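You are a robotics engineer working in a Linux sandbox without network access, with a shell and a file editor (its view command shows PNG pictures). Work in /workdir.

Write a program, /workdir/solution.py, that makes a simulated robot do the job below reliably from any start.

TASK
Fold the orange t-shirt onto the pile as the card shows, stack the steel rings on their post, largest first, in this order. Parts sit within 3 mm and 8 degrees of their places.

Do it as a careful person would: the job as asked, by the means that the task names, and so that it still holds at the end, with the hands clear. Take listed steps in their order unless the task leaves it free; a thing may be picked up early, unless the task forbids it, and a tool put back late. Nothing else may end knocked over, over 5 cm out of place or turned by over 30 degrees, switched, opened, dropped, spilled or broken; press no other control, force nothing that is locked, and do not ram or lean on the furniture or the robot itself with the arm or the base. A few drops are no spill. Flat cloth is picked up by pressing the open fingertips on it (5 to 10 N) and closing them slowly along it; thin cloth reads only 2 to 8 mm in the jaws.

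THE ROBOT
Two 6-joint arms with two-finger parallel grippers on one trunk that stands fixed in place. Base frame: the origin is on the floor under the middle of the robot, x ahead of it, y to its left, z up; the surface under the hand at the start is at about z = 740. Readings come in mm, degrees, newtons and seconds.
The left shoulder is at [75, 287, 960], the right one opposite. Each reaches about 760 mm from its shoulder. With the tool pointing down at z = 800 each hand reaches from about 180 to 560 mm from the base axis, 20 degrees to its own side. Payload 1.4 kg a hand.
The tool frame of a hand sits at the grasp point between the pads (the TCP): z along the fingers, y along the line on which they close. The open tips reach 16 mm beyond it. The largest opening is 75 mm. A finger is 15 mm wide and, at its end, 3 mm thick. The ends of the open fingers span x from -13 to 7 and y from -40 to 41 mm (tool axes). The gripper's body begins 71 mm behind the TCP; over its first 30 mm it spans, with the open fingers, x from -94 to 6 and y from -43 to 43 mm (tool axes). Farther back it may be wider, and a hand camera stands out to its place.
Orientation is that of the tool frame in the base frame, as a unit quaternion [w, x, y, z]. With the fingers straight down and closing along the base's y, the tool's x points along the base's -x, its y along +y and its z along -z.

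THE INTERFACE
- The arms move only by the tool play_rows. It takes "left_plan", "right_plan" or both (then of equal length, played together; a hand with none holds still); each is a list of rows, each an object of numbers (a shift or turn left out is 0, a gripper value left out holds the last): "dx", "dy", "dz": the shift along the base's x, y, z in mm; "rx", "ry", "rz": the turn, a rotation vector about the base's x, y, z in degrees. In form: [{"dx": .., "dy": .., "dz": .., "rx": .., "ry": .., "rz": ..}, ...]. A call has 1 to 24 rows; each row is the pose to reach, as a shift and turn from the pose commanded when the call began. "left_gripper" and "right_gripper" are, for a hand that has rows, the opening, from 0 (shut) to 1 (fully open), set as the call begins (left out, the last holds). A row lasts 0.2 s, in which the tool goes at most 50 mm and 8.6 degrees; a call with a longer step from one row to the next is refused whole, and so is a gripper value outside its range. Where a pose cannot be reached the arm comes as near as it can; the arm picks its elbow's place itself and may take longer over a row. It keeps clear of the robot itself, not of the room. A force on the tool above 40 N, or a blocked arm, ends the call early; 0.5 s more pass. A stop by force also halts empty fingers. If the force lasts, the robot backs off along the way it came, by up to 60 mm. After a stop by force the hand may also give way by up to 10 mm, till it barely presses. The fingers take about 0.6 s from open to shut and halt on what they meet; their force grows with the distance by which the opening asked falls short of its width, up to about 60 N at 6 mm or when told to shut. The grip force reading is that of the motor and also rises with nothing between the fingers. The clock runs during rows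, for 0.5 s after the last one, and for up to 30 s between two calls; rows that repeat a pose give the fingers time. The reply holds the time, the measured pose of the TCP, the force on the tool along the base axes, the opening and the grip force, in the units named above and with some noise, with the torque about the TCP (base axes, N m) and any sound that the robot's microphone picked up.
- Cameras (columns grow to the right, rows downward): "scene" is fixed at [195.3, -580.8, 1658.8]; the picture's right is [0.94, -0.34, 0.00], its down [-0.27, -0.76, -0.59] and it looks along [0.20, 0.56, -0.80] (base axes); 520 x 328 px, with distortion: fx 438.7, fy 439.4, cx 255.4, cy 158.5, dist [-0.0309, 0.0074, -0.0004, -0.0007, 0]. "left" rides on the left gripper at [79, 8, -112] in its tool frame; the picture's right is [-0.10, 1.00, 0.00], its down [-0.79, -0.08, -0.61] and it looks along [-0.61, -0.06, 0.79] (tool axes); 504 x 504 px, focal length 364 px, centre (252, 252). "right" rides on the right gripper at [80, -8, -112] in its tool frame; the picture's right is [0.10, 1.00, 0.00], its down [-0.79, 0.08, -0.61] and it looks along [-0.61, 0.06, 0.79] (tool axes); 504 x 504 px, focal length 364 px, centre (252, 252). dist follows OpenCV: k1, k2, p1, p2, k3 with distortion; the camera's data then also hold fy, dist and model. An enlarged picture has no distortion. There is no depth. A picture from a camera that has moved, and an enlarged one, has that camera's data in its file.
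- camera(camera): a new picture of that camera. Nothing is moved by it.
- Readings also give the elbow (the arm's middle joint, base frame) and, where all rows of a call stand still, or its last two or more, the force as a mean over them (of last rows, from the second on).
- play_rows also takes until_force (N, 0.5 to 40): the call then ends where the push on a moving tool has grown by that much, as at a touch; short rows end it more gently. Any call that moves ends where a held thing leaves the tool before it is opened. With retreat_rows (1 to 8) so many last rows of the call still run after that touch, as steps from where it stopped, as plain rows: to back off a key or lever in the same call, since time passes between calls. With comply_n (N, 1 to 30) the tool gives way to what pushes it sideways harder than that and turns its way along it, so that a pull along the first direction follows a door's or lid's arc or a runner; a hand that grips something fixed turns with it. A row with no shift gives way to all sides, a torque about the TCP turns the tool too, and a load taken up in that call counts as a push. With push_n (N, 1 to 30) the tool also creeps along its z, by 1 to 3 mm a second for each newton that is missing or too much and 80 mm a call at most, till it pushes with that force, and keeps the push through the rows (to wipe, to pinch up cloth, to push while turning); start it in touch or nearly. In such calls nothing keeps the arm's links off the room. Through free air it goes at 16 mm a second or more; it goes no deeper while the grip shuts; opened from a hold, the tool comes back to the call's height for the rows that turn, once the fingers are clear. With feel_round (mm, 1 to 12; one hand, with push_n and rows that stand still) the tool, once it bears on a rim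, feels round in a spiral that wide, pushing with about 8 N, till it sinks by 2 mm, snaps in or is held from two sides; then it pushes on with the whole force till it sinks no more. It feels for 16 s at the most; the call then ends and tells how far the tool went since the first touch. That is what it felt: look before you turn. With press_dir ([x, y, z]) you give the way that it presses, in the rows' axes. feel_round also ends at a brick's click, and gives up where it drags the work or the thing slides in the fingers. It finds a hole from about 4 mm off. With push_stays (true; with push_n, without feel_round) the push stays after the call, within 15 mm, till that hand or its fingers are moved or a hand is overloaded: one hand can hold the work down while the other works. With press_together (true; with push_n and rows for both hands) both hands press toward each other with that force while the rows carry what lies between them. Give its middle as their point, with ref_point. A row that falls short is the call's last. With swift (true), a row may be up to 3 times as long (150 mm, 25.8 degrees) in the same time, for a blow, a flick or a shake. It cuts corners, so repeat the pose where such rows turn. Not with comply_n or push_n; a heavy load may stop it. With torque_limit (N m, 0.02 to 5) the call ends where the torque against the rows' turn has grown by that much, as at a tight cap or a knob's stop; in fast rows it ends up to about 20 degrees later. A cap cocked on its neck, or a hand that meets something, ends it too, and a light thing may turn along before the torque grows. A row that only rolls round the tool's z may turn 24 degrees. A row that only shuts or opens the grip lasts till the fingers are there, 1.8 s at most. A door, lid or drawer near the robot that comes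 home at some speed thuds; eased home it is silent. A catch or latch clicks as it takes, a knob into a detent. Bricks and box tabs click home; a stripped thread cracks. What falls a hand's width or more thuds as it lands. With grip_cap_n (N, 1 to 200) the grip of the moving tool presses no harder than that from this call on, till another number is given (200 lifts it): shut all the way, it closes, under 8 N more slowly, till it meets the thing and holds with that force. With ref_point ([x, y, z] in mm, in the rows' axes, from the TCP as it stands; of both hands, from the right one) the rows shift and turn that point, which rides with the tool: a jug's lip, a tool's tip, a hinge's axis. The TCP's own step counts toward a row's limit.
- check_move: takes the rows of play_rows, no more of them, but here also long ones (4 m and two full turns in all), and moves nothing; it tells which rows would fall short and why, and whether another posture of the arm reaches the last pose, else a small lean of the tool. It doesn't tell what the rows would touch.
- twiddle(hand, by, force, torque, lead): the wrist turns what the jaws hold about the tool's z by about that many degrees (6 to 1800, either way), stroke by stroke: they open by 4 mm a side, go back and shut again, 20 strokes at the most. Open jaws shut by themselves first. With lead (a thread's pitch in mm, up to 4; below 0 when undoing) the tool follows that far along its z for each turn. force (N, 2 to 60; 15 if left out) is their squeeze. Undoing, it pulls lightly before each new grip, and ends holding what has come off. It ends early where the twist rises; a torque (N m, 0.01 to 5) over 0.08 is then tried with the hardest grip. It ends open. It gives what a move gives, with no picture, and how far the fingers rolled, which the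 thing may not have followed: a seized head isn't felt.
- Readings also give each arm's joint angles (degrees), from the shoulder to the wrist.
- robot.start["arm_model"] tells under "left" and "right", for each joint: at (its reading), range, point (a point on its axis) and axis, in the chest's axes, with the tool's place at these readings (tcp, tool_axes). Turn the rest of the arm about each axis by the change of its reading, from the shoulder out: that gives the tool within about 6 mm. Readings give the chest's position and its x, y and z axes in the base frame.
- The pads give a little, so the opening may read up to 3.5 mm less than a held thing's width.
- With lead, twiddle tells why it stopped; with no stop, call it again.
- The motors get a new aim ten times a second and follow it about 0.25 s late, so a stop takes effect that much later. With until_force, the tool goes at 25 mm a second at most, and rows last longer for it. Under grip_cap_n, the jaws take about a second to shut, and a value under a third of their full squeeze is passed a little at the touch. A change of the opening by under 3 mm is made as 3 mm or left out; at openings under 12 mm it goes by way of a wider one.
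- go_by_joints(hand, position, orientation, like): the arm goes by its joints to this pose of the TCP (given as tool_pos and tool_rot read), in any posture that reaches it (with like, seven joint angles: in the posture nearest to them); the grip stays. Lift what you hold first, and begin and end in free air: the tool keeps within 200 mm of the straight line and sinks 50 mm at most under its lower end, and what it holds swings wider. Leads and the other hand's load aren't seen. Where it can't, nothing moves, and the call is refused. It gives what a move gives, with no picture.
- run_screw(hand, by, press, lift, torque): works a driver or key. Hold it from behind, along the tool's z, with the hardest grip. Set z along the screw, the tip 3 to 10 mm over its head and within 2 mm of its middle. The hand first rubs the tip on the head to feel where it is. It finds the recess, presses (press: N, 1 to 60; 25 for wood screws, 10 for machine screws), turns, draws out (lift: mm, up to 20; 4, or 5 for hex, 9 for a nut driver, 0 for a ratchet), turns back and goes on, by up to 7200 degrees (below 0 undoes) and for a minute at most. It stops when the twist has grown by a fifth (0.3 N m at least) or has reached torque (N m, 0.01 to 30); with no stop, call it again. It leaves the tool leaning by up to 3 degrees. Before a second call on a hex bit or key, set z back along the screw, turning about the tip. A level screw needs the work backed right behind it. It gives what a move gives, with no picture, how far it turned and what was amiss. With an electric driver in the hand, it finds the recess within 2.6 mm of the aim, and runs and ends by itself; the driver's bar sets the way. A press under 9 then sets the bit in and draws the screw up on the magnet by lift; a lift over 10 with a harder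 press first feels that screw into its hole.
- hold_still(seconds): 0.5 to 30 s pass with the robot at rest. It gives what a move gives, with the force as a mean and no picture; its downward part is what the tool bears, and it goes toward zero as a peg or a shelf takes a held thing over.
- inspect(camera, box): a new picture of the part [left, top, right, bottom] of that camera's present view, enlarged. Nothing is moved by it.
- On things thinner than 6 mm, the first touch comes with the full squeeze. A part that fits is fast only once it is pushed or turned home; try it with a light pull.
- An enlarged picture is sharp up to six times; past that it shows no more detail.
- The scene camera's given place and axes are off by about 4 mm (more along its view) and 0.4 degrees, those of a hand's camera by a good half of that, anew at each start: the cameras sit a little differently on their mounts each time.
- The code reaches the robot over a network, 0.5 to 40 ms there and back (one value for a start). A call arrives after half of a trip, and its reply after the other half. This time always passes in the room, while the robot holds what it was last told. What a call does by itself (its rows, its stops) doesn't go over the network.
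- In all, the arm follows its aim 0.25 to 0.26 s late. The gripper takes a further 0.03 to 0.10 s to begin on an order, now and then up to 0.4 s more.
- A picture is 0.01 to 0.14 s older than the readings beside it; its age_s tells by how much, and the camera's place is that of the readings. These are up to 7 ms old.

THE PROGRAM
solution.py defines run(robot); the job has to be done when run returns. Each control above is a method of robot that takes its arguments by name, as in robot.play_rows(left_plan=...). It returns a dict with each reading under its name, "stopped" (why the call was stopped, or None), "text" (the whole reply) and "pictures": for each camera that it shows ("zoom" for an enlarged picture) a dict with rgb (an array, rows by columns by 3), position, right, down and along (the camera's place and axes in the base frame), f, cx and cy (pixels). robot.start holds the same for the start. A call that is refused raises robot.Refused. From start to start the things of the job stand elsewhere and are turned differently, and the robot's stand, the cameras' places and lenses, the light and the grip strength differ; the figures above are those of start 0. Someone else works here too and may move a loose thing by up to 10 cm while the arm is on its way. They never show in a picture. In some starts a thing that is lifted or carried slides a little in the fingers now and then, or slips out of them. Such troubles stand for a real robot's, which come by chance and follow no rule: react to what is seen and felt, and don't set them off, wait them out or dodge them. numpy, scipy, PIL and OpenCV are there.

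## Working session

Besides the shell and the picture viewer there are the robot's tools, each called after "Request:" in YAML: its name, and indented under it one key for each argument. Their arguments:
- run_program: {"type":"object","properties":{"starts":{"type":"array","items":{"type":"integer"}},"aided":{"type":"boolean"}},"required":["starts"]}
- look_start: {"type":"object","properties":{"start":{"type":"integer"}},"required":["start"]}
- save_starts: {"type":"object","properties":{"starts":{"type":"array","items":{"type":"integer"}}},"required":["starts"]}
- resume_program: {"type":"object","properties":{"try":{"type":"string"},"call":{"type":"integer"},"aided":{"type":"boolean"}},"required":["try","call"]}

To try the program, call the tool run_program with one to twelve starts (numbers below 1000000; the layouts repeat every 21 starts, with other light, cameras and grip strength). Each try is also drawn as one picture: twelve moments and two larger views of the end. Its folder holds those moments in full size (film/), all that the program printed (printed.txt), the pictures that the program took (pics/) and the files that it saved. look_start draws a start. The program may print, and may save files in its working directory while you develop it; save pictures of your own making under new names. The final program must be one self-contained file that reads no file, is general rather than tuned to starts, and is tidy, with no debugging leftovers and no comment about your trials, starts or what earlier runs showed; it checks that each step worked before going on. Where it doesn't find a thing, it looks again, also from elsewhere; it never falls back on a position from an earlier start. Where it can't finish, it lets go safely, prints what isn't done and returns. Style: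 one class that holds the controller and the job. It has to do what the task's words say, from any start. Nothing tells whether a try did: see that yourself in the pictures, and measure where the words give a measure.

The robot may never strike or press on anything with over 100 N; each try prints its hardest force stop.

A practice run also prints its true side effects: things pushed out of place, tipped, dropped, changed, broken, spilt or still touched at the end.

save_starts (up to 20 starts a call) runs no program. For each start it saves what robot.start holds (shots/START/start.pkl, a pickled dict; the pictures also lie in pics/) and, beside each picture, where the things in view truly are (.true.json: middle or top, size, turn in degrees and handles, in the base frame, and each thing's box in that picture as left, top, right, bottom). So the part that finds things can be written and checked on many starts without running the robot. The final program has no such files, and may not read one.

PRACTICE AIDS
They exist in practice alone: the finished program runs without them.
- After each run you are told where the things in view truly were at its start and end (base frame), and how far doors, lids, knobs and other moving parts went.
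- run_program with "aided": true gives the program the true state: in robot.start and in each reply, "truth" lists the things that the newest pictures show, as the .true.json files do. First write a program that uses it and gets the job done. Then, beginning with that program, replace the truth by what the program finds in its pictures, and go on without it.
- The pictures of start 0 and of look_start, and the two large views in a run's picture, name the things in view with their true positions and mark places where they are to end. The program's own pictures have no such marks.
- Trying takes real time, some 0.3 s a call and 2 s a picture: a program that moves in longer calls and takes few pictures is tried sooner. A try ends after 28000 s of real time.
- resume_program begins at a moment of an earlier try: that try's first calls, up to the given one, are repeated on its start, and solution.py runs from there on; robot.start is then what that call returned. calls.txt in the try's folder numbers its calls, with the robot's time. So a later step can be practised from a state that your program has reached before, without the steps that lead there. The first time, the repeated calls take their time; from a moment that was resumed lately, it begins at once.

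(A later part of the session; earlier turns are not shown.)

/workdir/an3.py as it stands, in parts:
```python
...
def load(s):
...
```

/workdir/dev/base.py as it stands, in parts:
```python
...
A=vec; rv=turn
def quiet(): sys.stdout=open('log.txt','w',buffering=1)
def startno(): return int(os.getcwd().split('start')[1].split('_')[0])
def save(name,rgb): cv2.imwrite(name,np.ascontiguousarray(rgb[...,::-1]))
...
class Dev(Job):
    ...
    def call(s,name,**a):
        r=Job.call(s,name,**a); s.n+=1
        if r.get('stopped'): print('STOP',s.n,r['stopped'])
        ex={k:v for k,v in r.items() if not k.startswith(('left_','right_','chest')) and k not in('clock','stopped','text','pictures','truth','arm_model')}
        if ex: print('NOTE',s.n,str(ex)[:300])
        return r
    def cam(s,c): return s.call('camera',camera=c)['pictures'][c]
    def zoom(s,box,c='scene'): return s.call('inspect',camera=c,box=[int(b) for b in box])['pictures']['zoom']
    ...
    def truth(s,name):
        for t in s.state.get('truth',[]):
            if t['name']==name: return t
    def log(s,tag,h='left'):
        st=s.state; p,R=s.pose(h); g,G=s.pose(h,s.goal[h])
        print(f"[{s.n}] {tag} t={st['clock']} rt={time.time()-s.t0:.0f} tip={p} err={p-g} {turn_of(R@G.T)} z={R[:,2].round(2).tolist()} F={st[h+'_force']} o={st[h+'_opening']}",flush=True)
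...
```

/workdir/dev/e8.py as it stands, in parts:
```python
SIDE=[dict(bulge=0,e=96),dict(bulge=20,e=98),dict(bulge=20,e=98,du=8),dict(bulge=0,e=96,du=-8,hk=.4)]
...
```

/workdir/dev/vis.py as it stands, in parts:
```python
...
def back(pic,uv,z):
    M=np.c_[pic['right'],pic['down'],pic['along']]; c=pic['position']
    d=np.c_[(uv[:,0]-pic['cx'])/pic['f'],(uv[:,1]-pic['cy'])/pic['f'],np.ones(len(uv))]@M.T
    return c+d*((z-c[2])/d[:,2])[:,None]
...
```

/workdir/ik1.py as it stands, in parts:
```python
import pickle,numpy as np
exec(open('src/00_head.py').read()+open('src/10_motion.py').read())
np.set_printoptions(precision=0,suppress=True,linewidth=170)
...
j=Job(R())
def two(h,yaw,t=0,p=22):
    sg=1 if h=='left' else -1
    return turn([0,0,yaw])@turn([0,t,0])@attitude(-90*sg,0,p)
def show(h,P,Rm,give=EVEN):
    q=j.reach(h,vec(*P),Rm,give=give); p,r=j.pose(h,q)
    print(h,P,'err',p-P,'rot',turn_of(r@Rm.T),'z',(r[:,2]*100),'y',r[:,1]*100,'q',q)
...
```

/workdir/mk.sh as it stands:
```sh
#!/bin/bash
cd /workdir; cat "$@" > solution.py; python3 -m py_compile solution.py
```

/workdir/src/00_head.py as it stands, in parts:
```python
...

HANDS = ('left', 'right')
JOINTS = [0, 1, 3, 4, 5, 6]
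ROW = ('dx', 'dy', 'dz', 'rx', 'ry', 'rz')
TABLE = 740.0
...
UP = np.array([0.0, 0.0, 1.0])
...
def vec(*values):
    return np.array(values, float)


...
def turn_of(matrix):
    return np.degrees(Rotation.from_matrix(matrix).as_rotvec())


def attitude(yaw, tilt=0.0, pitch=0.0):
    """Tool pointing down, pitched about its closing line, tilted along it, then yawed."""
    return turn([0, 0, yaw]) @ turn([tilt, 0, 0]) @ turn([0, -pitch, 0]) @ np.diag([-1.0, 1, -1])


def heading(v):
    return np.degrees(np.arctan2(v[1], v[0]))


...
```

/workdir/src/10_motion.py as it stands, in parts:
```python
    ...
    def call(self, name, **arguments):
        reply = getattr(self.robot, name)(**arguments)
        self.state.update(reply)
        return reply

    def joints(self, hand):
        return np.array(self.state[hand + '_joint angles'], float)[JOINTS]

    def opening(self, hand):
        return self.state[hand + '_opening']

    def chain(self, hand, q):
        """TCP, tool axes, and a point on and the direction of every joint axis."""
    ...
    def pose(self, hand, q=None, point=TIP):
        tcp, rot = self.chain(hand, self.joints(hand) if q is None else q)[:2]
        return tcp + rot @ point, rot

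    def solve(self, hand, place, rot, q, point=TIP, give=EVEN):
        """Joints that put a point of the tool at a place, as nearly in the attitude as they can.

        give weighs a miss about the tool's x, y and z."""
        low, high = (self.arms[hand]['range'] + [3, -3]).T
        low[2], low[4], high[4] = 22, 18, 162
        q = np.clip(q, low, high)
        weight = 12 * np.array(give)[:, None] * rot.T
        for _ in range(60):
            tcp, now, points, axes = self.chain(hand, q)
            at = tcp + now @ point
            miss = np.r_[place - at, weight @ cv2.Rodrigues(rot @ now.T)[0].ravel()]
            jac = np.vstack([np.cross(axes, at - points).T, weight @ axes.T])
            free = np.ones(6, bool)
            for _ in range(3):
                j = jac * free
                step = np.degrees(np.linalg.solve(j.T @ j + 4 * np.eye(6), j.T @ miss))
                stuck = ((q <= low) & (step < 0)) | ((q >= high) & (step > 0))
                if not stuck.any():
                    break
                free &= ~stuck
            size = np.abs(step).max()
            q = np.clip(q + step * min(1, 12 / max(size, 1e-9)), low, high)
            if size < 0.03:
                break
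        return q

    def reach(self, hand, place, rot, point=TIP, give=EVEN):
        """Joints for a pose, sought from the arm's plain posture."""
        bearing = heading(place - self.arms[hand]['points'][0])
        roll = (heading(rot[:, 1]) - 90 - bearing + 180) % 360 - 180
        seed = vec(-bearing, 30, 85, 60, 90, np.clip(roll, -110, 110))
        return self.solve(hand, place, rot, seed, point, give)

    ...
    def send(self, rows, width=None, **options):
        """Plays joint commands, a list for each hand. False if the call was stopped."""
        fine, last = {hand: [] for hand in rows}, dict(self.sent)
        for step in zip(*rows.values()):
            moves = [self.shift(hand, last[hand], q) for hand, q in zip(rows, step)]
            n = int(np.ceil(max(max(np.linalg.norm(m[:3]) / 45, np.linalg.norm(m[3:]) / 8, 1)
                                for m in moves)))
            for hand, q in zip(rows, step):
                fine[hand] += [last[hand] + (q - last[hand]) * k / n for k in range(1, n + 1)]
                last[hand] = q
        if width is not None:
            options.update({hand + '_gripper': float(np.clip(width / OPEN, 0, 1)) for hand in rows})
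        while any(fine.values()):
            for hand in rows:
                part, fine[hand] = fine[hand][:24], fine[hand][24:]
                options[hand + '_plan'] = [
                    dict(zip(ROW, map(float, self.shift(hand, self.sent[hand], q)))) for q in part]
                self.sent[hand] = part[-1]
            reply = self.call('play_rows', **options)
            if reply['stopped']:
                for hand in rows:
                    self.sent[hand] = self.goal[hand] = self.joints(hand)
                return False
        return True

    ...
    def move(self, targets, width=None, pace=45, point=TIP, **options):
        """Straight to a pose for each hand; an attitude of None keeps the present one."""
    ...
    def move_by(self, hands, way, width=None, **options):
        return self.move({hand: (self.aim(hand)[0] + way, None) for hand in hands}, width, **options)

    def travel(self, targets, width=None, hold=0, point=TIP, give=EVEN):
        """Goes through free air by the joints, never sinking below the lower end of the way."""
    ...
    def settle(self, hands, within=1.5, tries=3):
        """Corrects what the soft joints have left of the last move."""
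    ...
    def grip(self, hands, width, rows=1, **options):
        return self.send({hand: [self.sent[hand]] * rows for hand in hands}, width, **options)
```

View /workdir/pics/m.png

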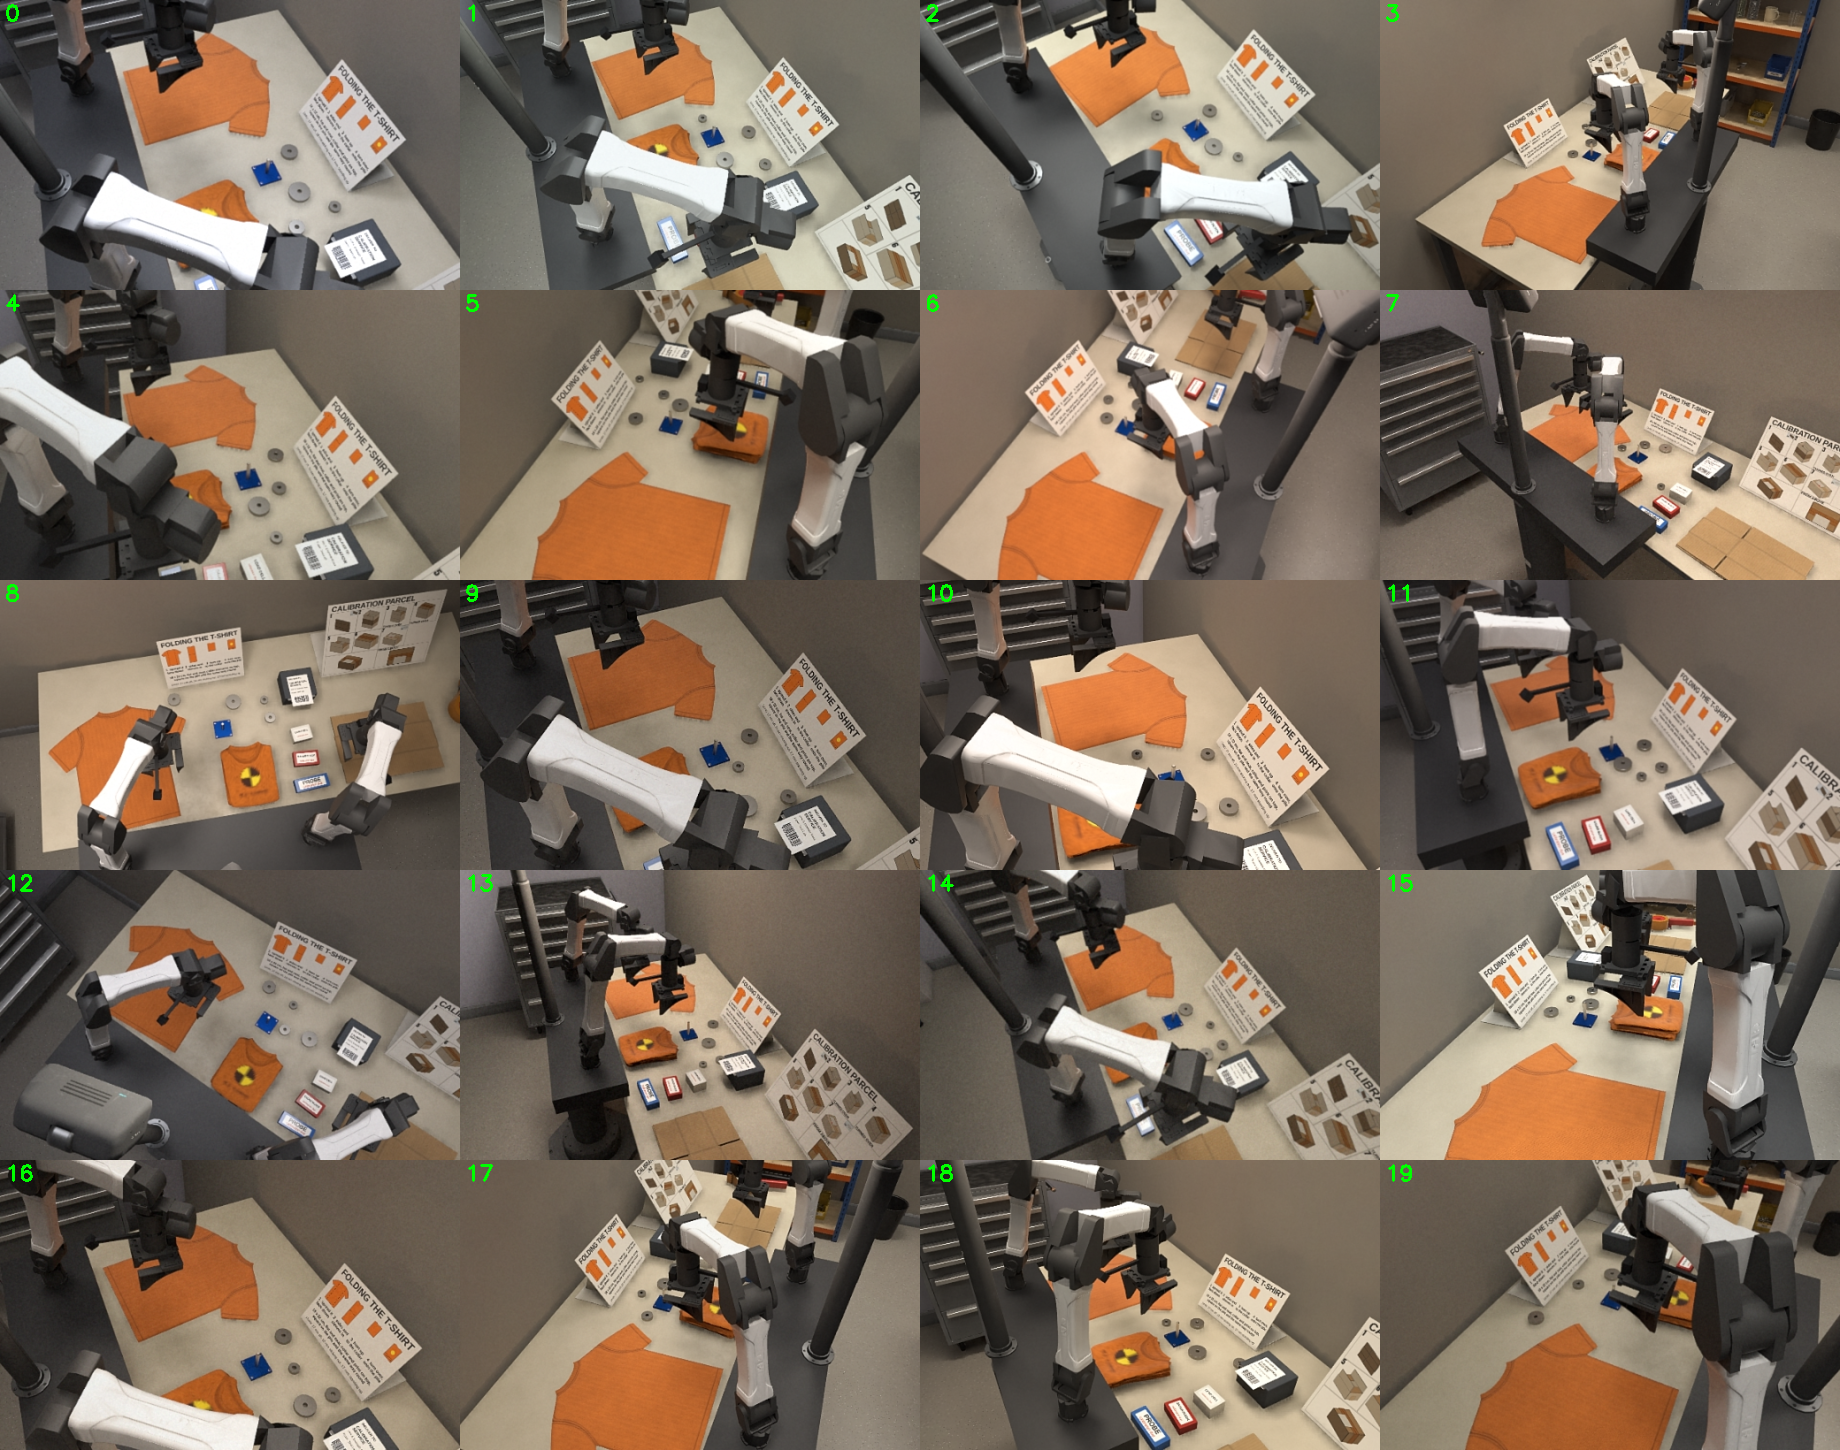

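```bash
cd /workdir; for s in 0 47 116 133; do echo == $s; grep -v NOTE runs/011_start$s/log.txt | grep -A7 "^o3" | cut -c1-250; done; cat > ik3.py <<'E'
exec(open('ik1.py').read().split("if __name__")[0])
for yaw in (-10,0,5,10,20):
  for P in [(270,100,830),(270,120,782),(270,150,735)]:
    show('right',P,two('right',yaw))
E
python3 ik3.py
```

```text
== 0
o3 [[249, 174, 746], [260, 323, 750], [580, 177, 774], [598, 175, 762], [663, 177, 742]] top 40.0
quad {'c': [456.6, 208.5, 0.0], 'yaw': -9.9, 'L': 417.6, 'W': 193.1, 'taper': -2.5, 'near': -10.2, 'far': -4.4, 'full': [437.5, 203.6]}
CHECK slid 45
[50] hover t=101.3 rt=471 tip=[284.3 305.  780.9] err=[ 1.4 -0.7 -1.1] [ 0.1 -0.9 -1.9] z=[-0.06, -0.37, -0.93] F=[-2.2, -1.0, 0.8] o=36.1
[50] hover t=101.3 rt=471 tip=[262.1 176.  775.9] err=[ 1.8  0.4 -6.1] [ 0.  -0.3 -1.5] z=[0.08, 0.37, -0.93] F=[1.6, 3.6, -1.3] o=36.1
[51] press t=103.3 rt=494 tip=[281.2 304.  743.9] err=[-1.7 -1.7  8.9] [-0.1 -0.4 -1.5] z=[-0.07, -0.37, -0.93] F=[-2.5, 1.1, 19.3] o=35.7
[51] press t=103.3 rt=494 tip=[266.4 190.1 753.1] err=[ 6.1 14.4 18.1] [ 3.  -1.4 -1. ] z=[0.09, 0.42, -0.9] F=[-1.3, -1.4, 6.4] o=36.1
[52] shut t=104.6 rt=524 tip=[296.1 302.  744.4] err=[13.2 -3.6  9.4] [-1.  -3.  -1.2] z=[-0.02, -0.38, -0.92] F=[-2.8, 0.8, 14.9] o=2.7
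== 47
o3 [[248, 181, 746], [251, 262, 746], [594, 175, 759], [581, 257, 752], [662, 212, 742]] top 35.0
quad {'c': [453.8, 208.5, 0.0], 'yaw': -1.1, 'L': 417.8, 'W': 177.3, 'taper': 1.6, 'near': -4.0, 'far': 4.1, 'full': [436.1, 186.3]}
CHECK slid 46
[50] hover t=104.9 rt=540 tip=[260.3 277.7 780.7] err=[-2.9 -0.6 -1.3] [-0.3  0.5 -0.1] z=[-0.02, -0.38, -0.93] F=[0.3, 0.6, -2.1] o=28.1
[50] hover t=104.9 rt=540 tip=[259.8 144.  779.7] err=[-0.8 -2.3 -2.3] [-0.4  0.1  0. ] z=[0.0, 0.37, -0.93] F=[0.2, -0.7, -1.9] o=28.1
[51] press t=106.9 rt=561 tip=[255.6 278.2 742.8] err=[-7.7 -0.1  7.8] [0.  1.7 0.5] z=[-0.03, -0.37, -0.93] F=[-5.3, 2.7, 26.9] o=27.6
[51] press t=106.9 rt=561 tip=[262.7 153.3 745.5] err=[ 2.1  6.9 10.5] [ 1.6 -0.7  0.3] z=[0.02, 0.4, -0.92] F=[-1.5, -1.4, 5.1] o=28.1
[52] shut t=108.2 rt=594 tip=[269.  277.1 743.1] err=[ 5.8 -1.2  8.1] [-0.5 -1.4 -0.4] z=[0.01, -0.38, -0.92] F=[-3.7, 1.4, 26.3] o=3.4
== 116
o3 [[248, 88, 747], [230, 274, 754], [569, 203, 781], [569, 162, 761], [662, 211, 742]] top 44.0
quad {'c': [451.2, 186.9, 0.0], 'yaw': 3.7, 'L': 420.2, 'W': 212.2, 'taper': -12.0, 'near': 2.8, 'far': 6.9, 'full': [441.4, 240.7]}
CHECK slid 45
[51] hover t=115.7 rt=478 tip=[253.9 240.7 779.4] err=[-0.5  0.3 -2.6] [ 0.4 -0.9 -1.7] z=[0.03, -0.37, -0.93] F=[-2.8, -1.0, 0.2] o=28.0
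[51] hover t=115.7 rt=478 tip=[266.3 107.6 801.3] err=[ 3.3  3.3 19.9] [-0.7  0.9 -0.2] z=[-0.78, 0.59, -0.2] F=[1.3, 0.7, 5.6] o=28.0
STOP 52 stopped in row 12 (right hand): the arm was blocked (forearm on something outside); the commanded pose is now the measured one
[52] press t=118.7 rt=486 tip=[253.5 240.4 754.6] err=[0. 0. 0.] [0. 0. 0.] z=[0.03, -0.37, -0.93] F=[1.1, 0.0, -1.7] o=28.0
[52] press t=118.7 rt=486 tip=[267.8 106.6 802.7] err=[0. 0. 0.] [0. 0. 0.] z=[-0.79, 0.58, -0.2] F=[3.3, 0.8, -0.4] o=28.0
== 133
o3 [[248, 186, 746], [246, 292, 751], [586, 196, 768], [596, 214, 753], [661, 195, 742]] top 37.0
quad {'c': [451.0, 202.4, 0.0], 'yaw': -2.5, 'L': 416.5, 'W': 195.3, 'taper': -0.3, 'near': -4.7, 'far': 1.9, 'full': [435.6, 208.5]}
CHECK slid 48
[53] hover t=110.0 rt=518 tip=[264.9 275.7 778.6] err=[-1.9 -0.7 -3.4] [ 0.   0.2 -0.5] z=[-0.02, -0.37, -0.93] F=[-0.2, -1.0, -1.1] o=36.0
[53] hover t=110.0 rt=518 tip=[261.7 143.6 781.9] err=[ 0.6 -1.  -0.1] [-0.2  0.2  0.1] z=[0.01, 0.37, -0.93] F=[-0.2, 0.5, -1.7] o=36.0
[54] press t=112.0 rt=539 tip=[257.9 274.6 743.4] err=[-8.9 -1.8  8.4] [-0.4  1.8  0.4] z=[-0.04, -0.38, -0.92] F=[-5.6, 3.4, 34.5] o=35.4
[54] press t=112.0 rt=539 tip=[260.  144.1 749.3] err=[-1.1 -0.5 14.3] [-0.1 -0.2 -0.2] z=[0.02, 0.37, -0.93] F=[-1.3, -2.6, 10.2] o=35.7
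[55] shut t=113.4 rt=567 tip=[274.1 275.1 742.5] err=[ 7.3 -1.4  7.5] [-0.3 -1.4 -0.7] z=[0.0, -0.38, -0.93] F=[-2.5, 1.1, 29.4] o=2.3
right (270, 100, 830) err [-0. -0. -0.] rot [ 0. -0. -0.] z [  7.  37. -93.] y [-98.  17.  -0.] q [ 61.  33.  93.  33.  83. -18.]
right (270, 120, 782) err [-0. -0. -0.] rot [ 0. -0. -0.] z [  7.  37. -93.] y [-98.  17.  -0.] q [ 62.  41.  92.  26.  83. -16.]
right (270, 150, 735) err [-0. -0. -0.] rot [ 0. -0. -0.] z [  7.  37. -93.] y [-98.  17.  -0.] q [ 64.  52.  84.  23.  84. -15.]
right (270, 100, 830) err [-0. -0. -0.] rot [ 0. -0. -0.] z [  0.  37. -93.] y [-100.    0.   -0.] q [ 60.  34.  92.  35.  79. -28.]
right (270, 120, 782) err [-0. -0. -0.] rot [ 0. -0. -0.] z [  0.  37. -93.] y [-100.    0.   -0.] q [ 62.  42.  90.  28.  80. -27.]
right (270, 150, 735) err [-0. -0. -0.] rot [ 0. -0. -0.] z [  0.  37. -93.] y [-100.    0.   -0.] q [ 63.  52.  83.  25.  80. -25.]
right (270, 100, 830) err [ 1. -4. -1.] rot [ 82. -64. 105.] z [-76.  62. -21.] y [ 35.  10. -93.] q [ 38.  68.  73.  85.  18. 115.]
right (270, 120, 782) err [ 1. -4. -0.] rot [ 83. -64. 107.] z [-78.  59. -22.] y [ 36.  13. -92.] q [ 40.  79.  61.  85.  18. 115.]
right (270, 150, 735) err [ 0. -5.  0.] rot [ 84. -69. 112.] z [-79.  57. -24.] y [ 42.  21. -88.] q [ 43.  93.  40.  85.  18. 115.]
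right (270, 100, 830) err [ 1. -4. -1.] rot [ 83. -59. 102.] z [-76.  62. -21.] y [ 35.  10. -93.] q [ 38.  68.  73.  85.  18. 115.]
right (270, 120, 782) err [ 1. -4. -0.] rot [ 85. -59. 104.] z [-78.  59. -22.] y [ 36.  13. -92.] q [ 40.  79.  61.  85.  18. 115.]
right (270, 150, 735) err [ 0. -5.  0.] rot [ 86. -64. 109.] z [-79.  57. -24.] y [ 42.  21. -88.] q [ 43.  93.  40.  85.  18. 115.]
right (270, 100, 830) err [ 1. -4. -1.] rot [ 86. -50.  94.] z [-76.  62. -21.] y [ 35.  11. -93.] q [ 38.  68.  73.  85.  18. 115.]
right (270, 120, 782) err [ 1. -4. -0.] rot [ 87. -50.  97.] z [-78.  59. -22.] y [ 36.  13. -92.] q [ 40.  79.  61.  85.  18. 115.]
right (270, 150, 735) err [ 0. -5.  0.] rot [ 88. -55. 102.] z [-79.  57. -24.] y [ 42.  21. -88.] q [ 43.  93.  40.  85.  18. 115.]
```

```bash
cd /workdir; python3 - <<'E'
import re
s=open('src/10_motion.py').read()
s=s.replace("low[2], low[4], high[4] = 22, 18, 162","low[2], low[4], high[4] = 35, 18, 162")
s=s.replace("""        seed = vec(-bearing, 30, 85, 60, 90, np.clip(roll, -110, 110))
""","""        seed = vec(-SIDE[hand] * bearing, 30, 85, 60, 90, SIDE[hand] * np.clip(roll, -110, 110))
""")
open('src/10_motion.py','w').write(s)
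s=open('src/00_head.py').read()
s=s.replace("HANDS = ('left', 'right')\n","HANDS = ('left', 'right')\nSIDE = {'left': 1, 'right': -1}\n")
open('src/00_head.py','w').write(s)
s=open('dev/e8.py').read().replace('SIDE','SIDES'); open('dev/e8.py','w').write(s)
s=open('dev/base.py').read()
s=s.replace("""        ex={k:v for k,v in r.items() if not k.startswith(('left_','right_','chest')) and k not in('clock','stopped','text','pictures','truth','arm_model')}""",
"""        ex={k:v for k,v in r.items() if not k.startswith(('left_','right_','chest','stop','hardest')) and 'joints allow' not in k and 'of its own' not in k and k not in('clock','text','pictures','truth','arm_model','taken')}""")
open('dev/base.py','w').write(s)
E
cat > ik3.py <<'E'
exec(open('ik1.py').read().split("if __name__")[0])
show('right',(270,120,782),two('right',10))
import time
t=time.time()
for p in (-20,-10,0,10,20,30,40,48):
    row=[]
    for psi in (0,20,40,60,80,95,110):
        best=0
        for r in range(420,720,10):
            P=vec(60+r,-300,742); Rm=attitude(psi,0,p); q=j.reach('right',P,Rm); a,b=j.pose('right',q)
            if np.linalg.norm(a-P)<1 and np.linalg.norm(turn_of(b@Rm.T))<1: best=r
        row.append(best)
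    print(p,row)
print(time.time()-t)
E
python3 ik3.py; python3 - <<'E'
import json
for t in json.load(open('/workdir/shots/8/pics/000_scene.true.json'))['things']: print(t)
E
```

```text
right (270, 120, 782) err [0. 0. 0.] rot [-0.  0.  0.] z [ -7.  37. -93.] y [-98. -17.   0.] q [ 61.  43.  88.  31.  76. -37.]
-20 [0, 0, 420, 450, 490, 520, 560]
-10 [440, 450, 460, 480, 500, 530, 550]
0 [480, 490, 490, 500, 520, 530, 540]
10 [530, 530, 530, 530, 530, 530, 520]
20 [570, 570, 560, 550, 530, 520, 510]
30 [620, 610, 600, 570, 540, 510, 0]
40 [660, 650, 630, 590, 540, 500, 0]
48 [690, 680, 650, 600, 530, 480, 0]
13.478610515594482
{'name': 'orange t-shirt', 'centre': [410.0, 299.0, 742.0], 'corners': [[165.0, 444.0, 742.0], [194.0, 113.0, 742.0], [546.0, 57.0, 743.0], [502.0, 560.0, 743.0]], 'top_z': 748.0, 'own_corners': [[194.0, 113.0, 742.0], [165.0, 444.0, 742.0], [502.0, 560.0, 743.0], [546.0, 57.0, 743.0]], 'lies_open': 1.0, 'neck': [612.0, 316.0, 742.0], 'box': [54, 141, 210, 282]}
{'name': 'large ballast ring', 'centre': [578.0, -137.0, 746.0], 'size': [58.0, 58.0, 12.0], 'yaw': 79.0, 'tilt': 0, 'foot_top_z': [740.0, 752.0], 'box': [255, 129, 272, 147]}
{'name': 'medium ballast ring', 'centre': [623.0, 83.0, 746.0], 'size': [49.0, 49.0, 12.0], 'yaw': -89.0, 'tilt': 0, 'foot_top_z': [740.0, 752.0], 'box': [190, 128, 204, 143]}
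{'name': 'small ballast ring', 'centre': [494.0, -263.0, 746.0], 'size': [40.0, 40.0, 12.0], 'yaw': -98.0, 'tilt': 0, 'foot_top_z': [740.0, 752.0], 'box': [299, 149, 312, 162]}
{'name': 'tiny ballast ring', 'centre': [567.0, -254.0, 746.0], 'size': [31.0, 31.0, 12.0], 'yaw': -172.0, 'tilt': 0, 'foot_top_z': [740.0, 752.0], 'box': [294, 131, 303, 141]}
{'name': 'brown carton left bottom flap', 'centre': [250.0, -560.0, 748.0], 'handles': [[221.0, -584.0, 749.0]], 'moves': 'turns', 'axis': [0.0, -1.0, 0.03], 'pivot': [288.0, -560.0, 748.0], 'now': 0.0, 'shut_open': [90.0, 0.0], 'box': [386, 201, 412, 229]}
{'name': 'probe box', 'centre': [230.0, -360.0, 755.0], 'size': [120.0, 45.0, 30.0], 'yaw': -87.0, 'tilt': 0, 'foot_top_z': [740.0, 770.0], 'box': [331, 218, 374, 241]}
{'name': 'gauge block box', 'centre': [320.0, -360.0, 754.0], 'size': [90.0, 52.0, 28.0], 'yaw': -94.0, 'tilt': 0, 'foot_top_z': [740.0, 768.0], 'box': [330, 192, 362, 212]}
{'name': 'brown carton left wall', 'centre': [335.0, -560.0, 748.0], 'moves': 'turns', 'axis': [-1.0, 0.0, 0.0], 'pivot': [335.0, -635.0, 749.0], 'now': 2.0, 'shut_open': [90.0, 0.0], 'box': [378, 177, 412, 206]}
{'name': 'brown carton front bottom flap', 'centre': [246.0, -595.0, 742.0], 'handles': [[217.0, -559.0, 742.0]], 'moves': 'turns', 'axis': [0.0, 1.0, 0.0], 'pivot': [285.0, -595.0, 742.0], 'now': 0.0, 'shut_open': [90.0, 0.0], 'box': [386, 209, 453, 231]}
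{'name': 'brown carton', 'centre': [335.0, -595.0, 742.0], 'size': [220.0, 101.0, 4.0], 'yaw': -90.0, 'tilt': 0, 'foot_top_z': [740.0, 743.0]}
{'name': 'load cell box', 'centre': [410.0, -360.0, 760.0], 'size': [70.0, 52.0, 40.0], 'yaw': -85.0, 'tilt': 0, 'foot_top_z': [740.0, 780.0], 'box': [327, 163, 354, 186]}
{'name': 'brown carton left top flap', 'centre': [420.0, -560.0, 748.0], 'handles': [[450.0, -560.0, 748.0]], 'moves': 'turns', 'axis': [0.0, 1.0, -0.03], 'pivot': [382.0, -560.0, 748.0], 'now': 0.0, 'shut_open': [90.0, 0.0], 'box': [374, 148, 417, 177]}
{'name': 'brown carton front top flap', 'centre': [424.0, -595.0, 742.0], 'handles': [[454.0, -595.0, 742.0]], 'moves': 'turns', 'axis': [0.0, -1.0, 0.0], 'pivot': [386.0, -595.0, 742.0], 'now': 0.0, 'shut_open': [90.0, 0.0], 'box': [373, 147, 418, 176]}
{'name': 'folded orange t-shirt', 'centre': [297.0, -151.0, 771.0], 'size': [189.0, 229.0, 21.0], 'yaw': -90.0, 'tilt': 0, 'foot_top_z': [761.0, 782.0], 'box': [250, 182, 316, 257]}
{'name': 'folded orange t-shirt', 'centre': [307.0, -148.0, 750.0], 'size': [189.0, 229.0, 21.0], 'yaw': -93.0, 'tilt': 0, 'foot_top_z': [738.0, 762.0], 'box': [249, 184, 289, 255]}
```

```bash
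cd /workdir; cat > dev/r1.py <<'E'
H='right'; RR=(H,); Z3=np.zeros(3)
def quat(R): q=Rotation.from_matrix(R).as_quat(); return [float(q[3]),*map(float,q[:3])]
class R1(Dev):
    def shot(s,name,c=H):
        pic=s.cam(c); d=dict(pic,tcp=s.tcp(c),rot=s.pose(c)[1],truth=s.state.get('truth'),opening=s.opening(c)); pickle.dump(d,open(name+'.pkl','wb')); save(name+'.png',pic['rgb']); return pic
    def plate(s,pic):
        f=pic['rgb'].astype(float); m=((f[...,2]-f[...,0])/(f[...,2]+10)>.45).astype(np.uint8)
        n,lab,st,ce=cv2.connectedComponentsWithStats(m); best=None
        for i in range(1,n):
            if st[i,4]<150: continue
            y,x=np.nonzero(lab==i); P=back(pic,np.c_[x,y]+.5,744)[:,:2]; c,wh,a=cv2.minAreaRect(P.astype(np.float32))
            if c[0]>400 and (best is None or st[i,4]>best[0]): best=(st[i,4],c,wh,a)
        print('plate',best and np.round([*best[1],*best[2],best[3]],1)); return best and A(*best[1],0)
    def sync(s):
        tcp,R=s.chain(H,s.goal[H])[:2]
        s.call('go_by_joints',hand=H,position=tcp.tolist(),orientation=quat(R),like=np.insert(s.goal[H],2,0).tolist()); s.sent[H]=s.goal[H].copy(); s.log('sync',H)
def run(robot):
    quiet(); b=R1(robot); k=startno()//21%12
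    b.travel({'left':(A(270,300,1000),attitude(0))},0)
    T={t['name']:t for t in robot.start['truth']}; post=None
    for i,y in enumerate((-280,-80)):
        b.travel({H:(A(440,y,990),attitude(0,0,10))},0,hold=1,point=Z3); pic=b.shot(f's{i}'); p=b.plate(pic); post=p if p is not None else post
        T.update({t['name']:t for t in b.state['truth']})
    b.sync(); b.move_by(RR,-30*UP,hold=1); b.log('down',H)
    bear=heading(post-A(60,-300,0))
    b.travel({H:(post+900*UP,attitude(bear))},75,hold=1); post=b.plate(b.shot('p0'))
    b.move({H:(post+835*UP,None)},hold=1); b.settle(RR); pic=b.shot('p1'); post=b.plate(pic)
    b.move({H:(post+815*UP,None)},hold=1); b.settle(RR); pic=b.shot('p2'); post=b.plate(pic); b.log('post',H)
    if k<3: save('pz.png',b.zoom((190,150,330,290),H)['rgb'])
    for j,(n,D) in enumerate((('large',58),('medium',49),('small',40),('tiny',31))):
        t=T.get(n+' ballast ring')
        if not t: continue
        c=A(*t['centre'][:2],0); r=np.hypot(c[0]-60,c[1]+300); be=heading(c-A(60,-300,0)); p=max(0,(r-480)/4.5)
        if p>33: print('far',n); continue
        R=attitude(be,0,p); w=min(75,D+22)
        b.travel({H:(c+850*UP,R)},w,hold=1); b.shot(f'{n}0'); t=b.truth(n+' ballast ring') or t; c=A(*t['centre'][:2],0); c-=R[:,2]*[1,1,0]*-6
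        b.move({H:(c+772*UP,R)},pace=25,hold=1); b.settle(RR); b.shot(f'{n}1')
        b.move({H:(c+739*UP,R)},pace=10,hold=1); b.log('at '+n,H)
        b.grip(RR,0,2); b.log('shut',H)
        b.move_by(RR,110*UP,pace=25)
        R=attitude(bear if p<12 else bear-70,0,p); hole=A(0,0,10)
        b.travel({H:(post+860*UP,R)},point=hole,hold=1); b.shot(f'{n}2'); print(b.truth(n+' ballast ring'))
        b.move({H:(post+835*UP,R)},point=hole,hold=1); b.settle(RR); b.shot(f'{n}3'); print(b.truth(n+' ballast ring')); b.log('over',H)
        r=b.call('play_rows',right_plan=[{}]*2,push_n=6,feel_round=7,press_dir=[0,0,-1]); print(r['text'][r['text'].find('chest axes'):][:900]); b.log('felt',H)
        b.shot(f'{n}4'); print(b.truth(n+' ballast ring'))
        b.sent[H]=b.goal[H]=b.joints(H); b.grip(RR,w,2); b.move_by(RR,(880-b.pose(H)[0][2])*UP,pace=25); b.log('up',H); b.sync()
    b.shot('end')
E
./mk.sh src/00_head.py src/10_motion.py dev/base.py dev/vis.py dev/r1.py; python3 -c "import ast;ast.parse(open('solution.py').read())"
```

```text
(no output)
```

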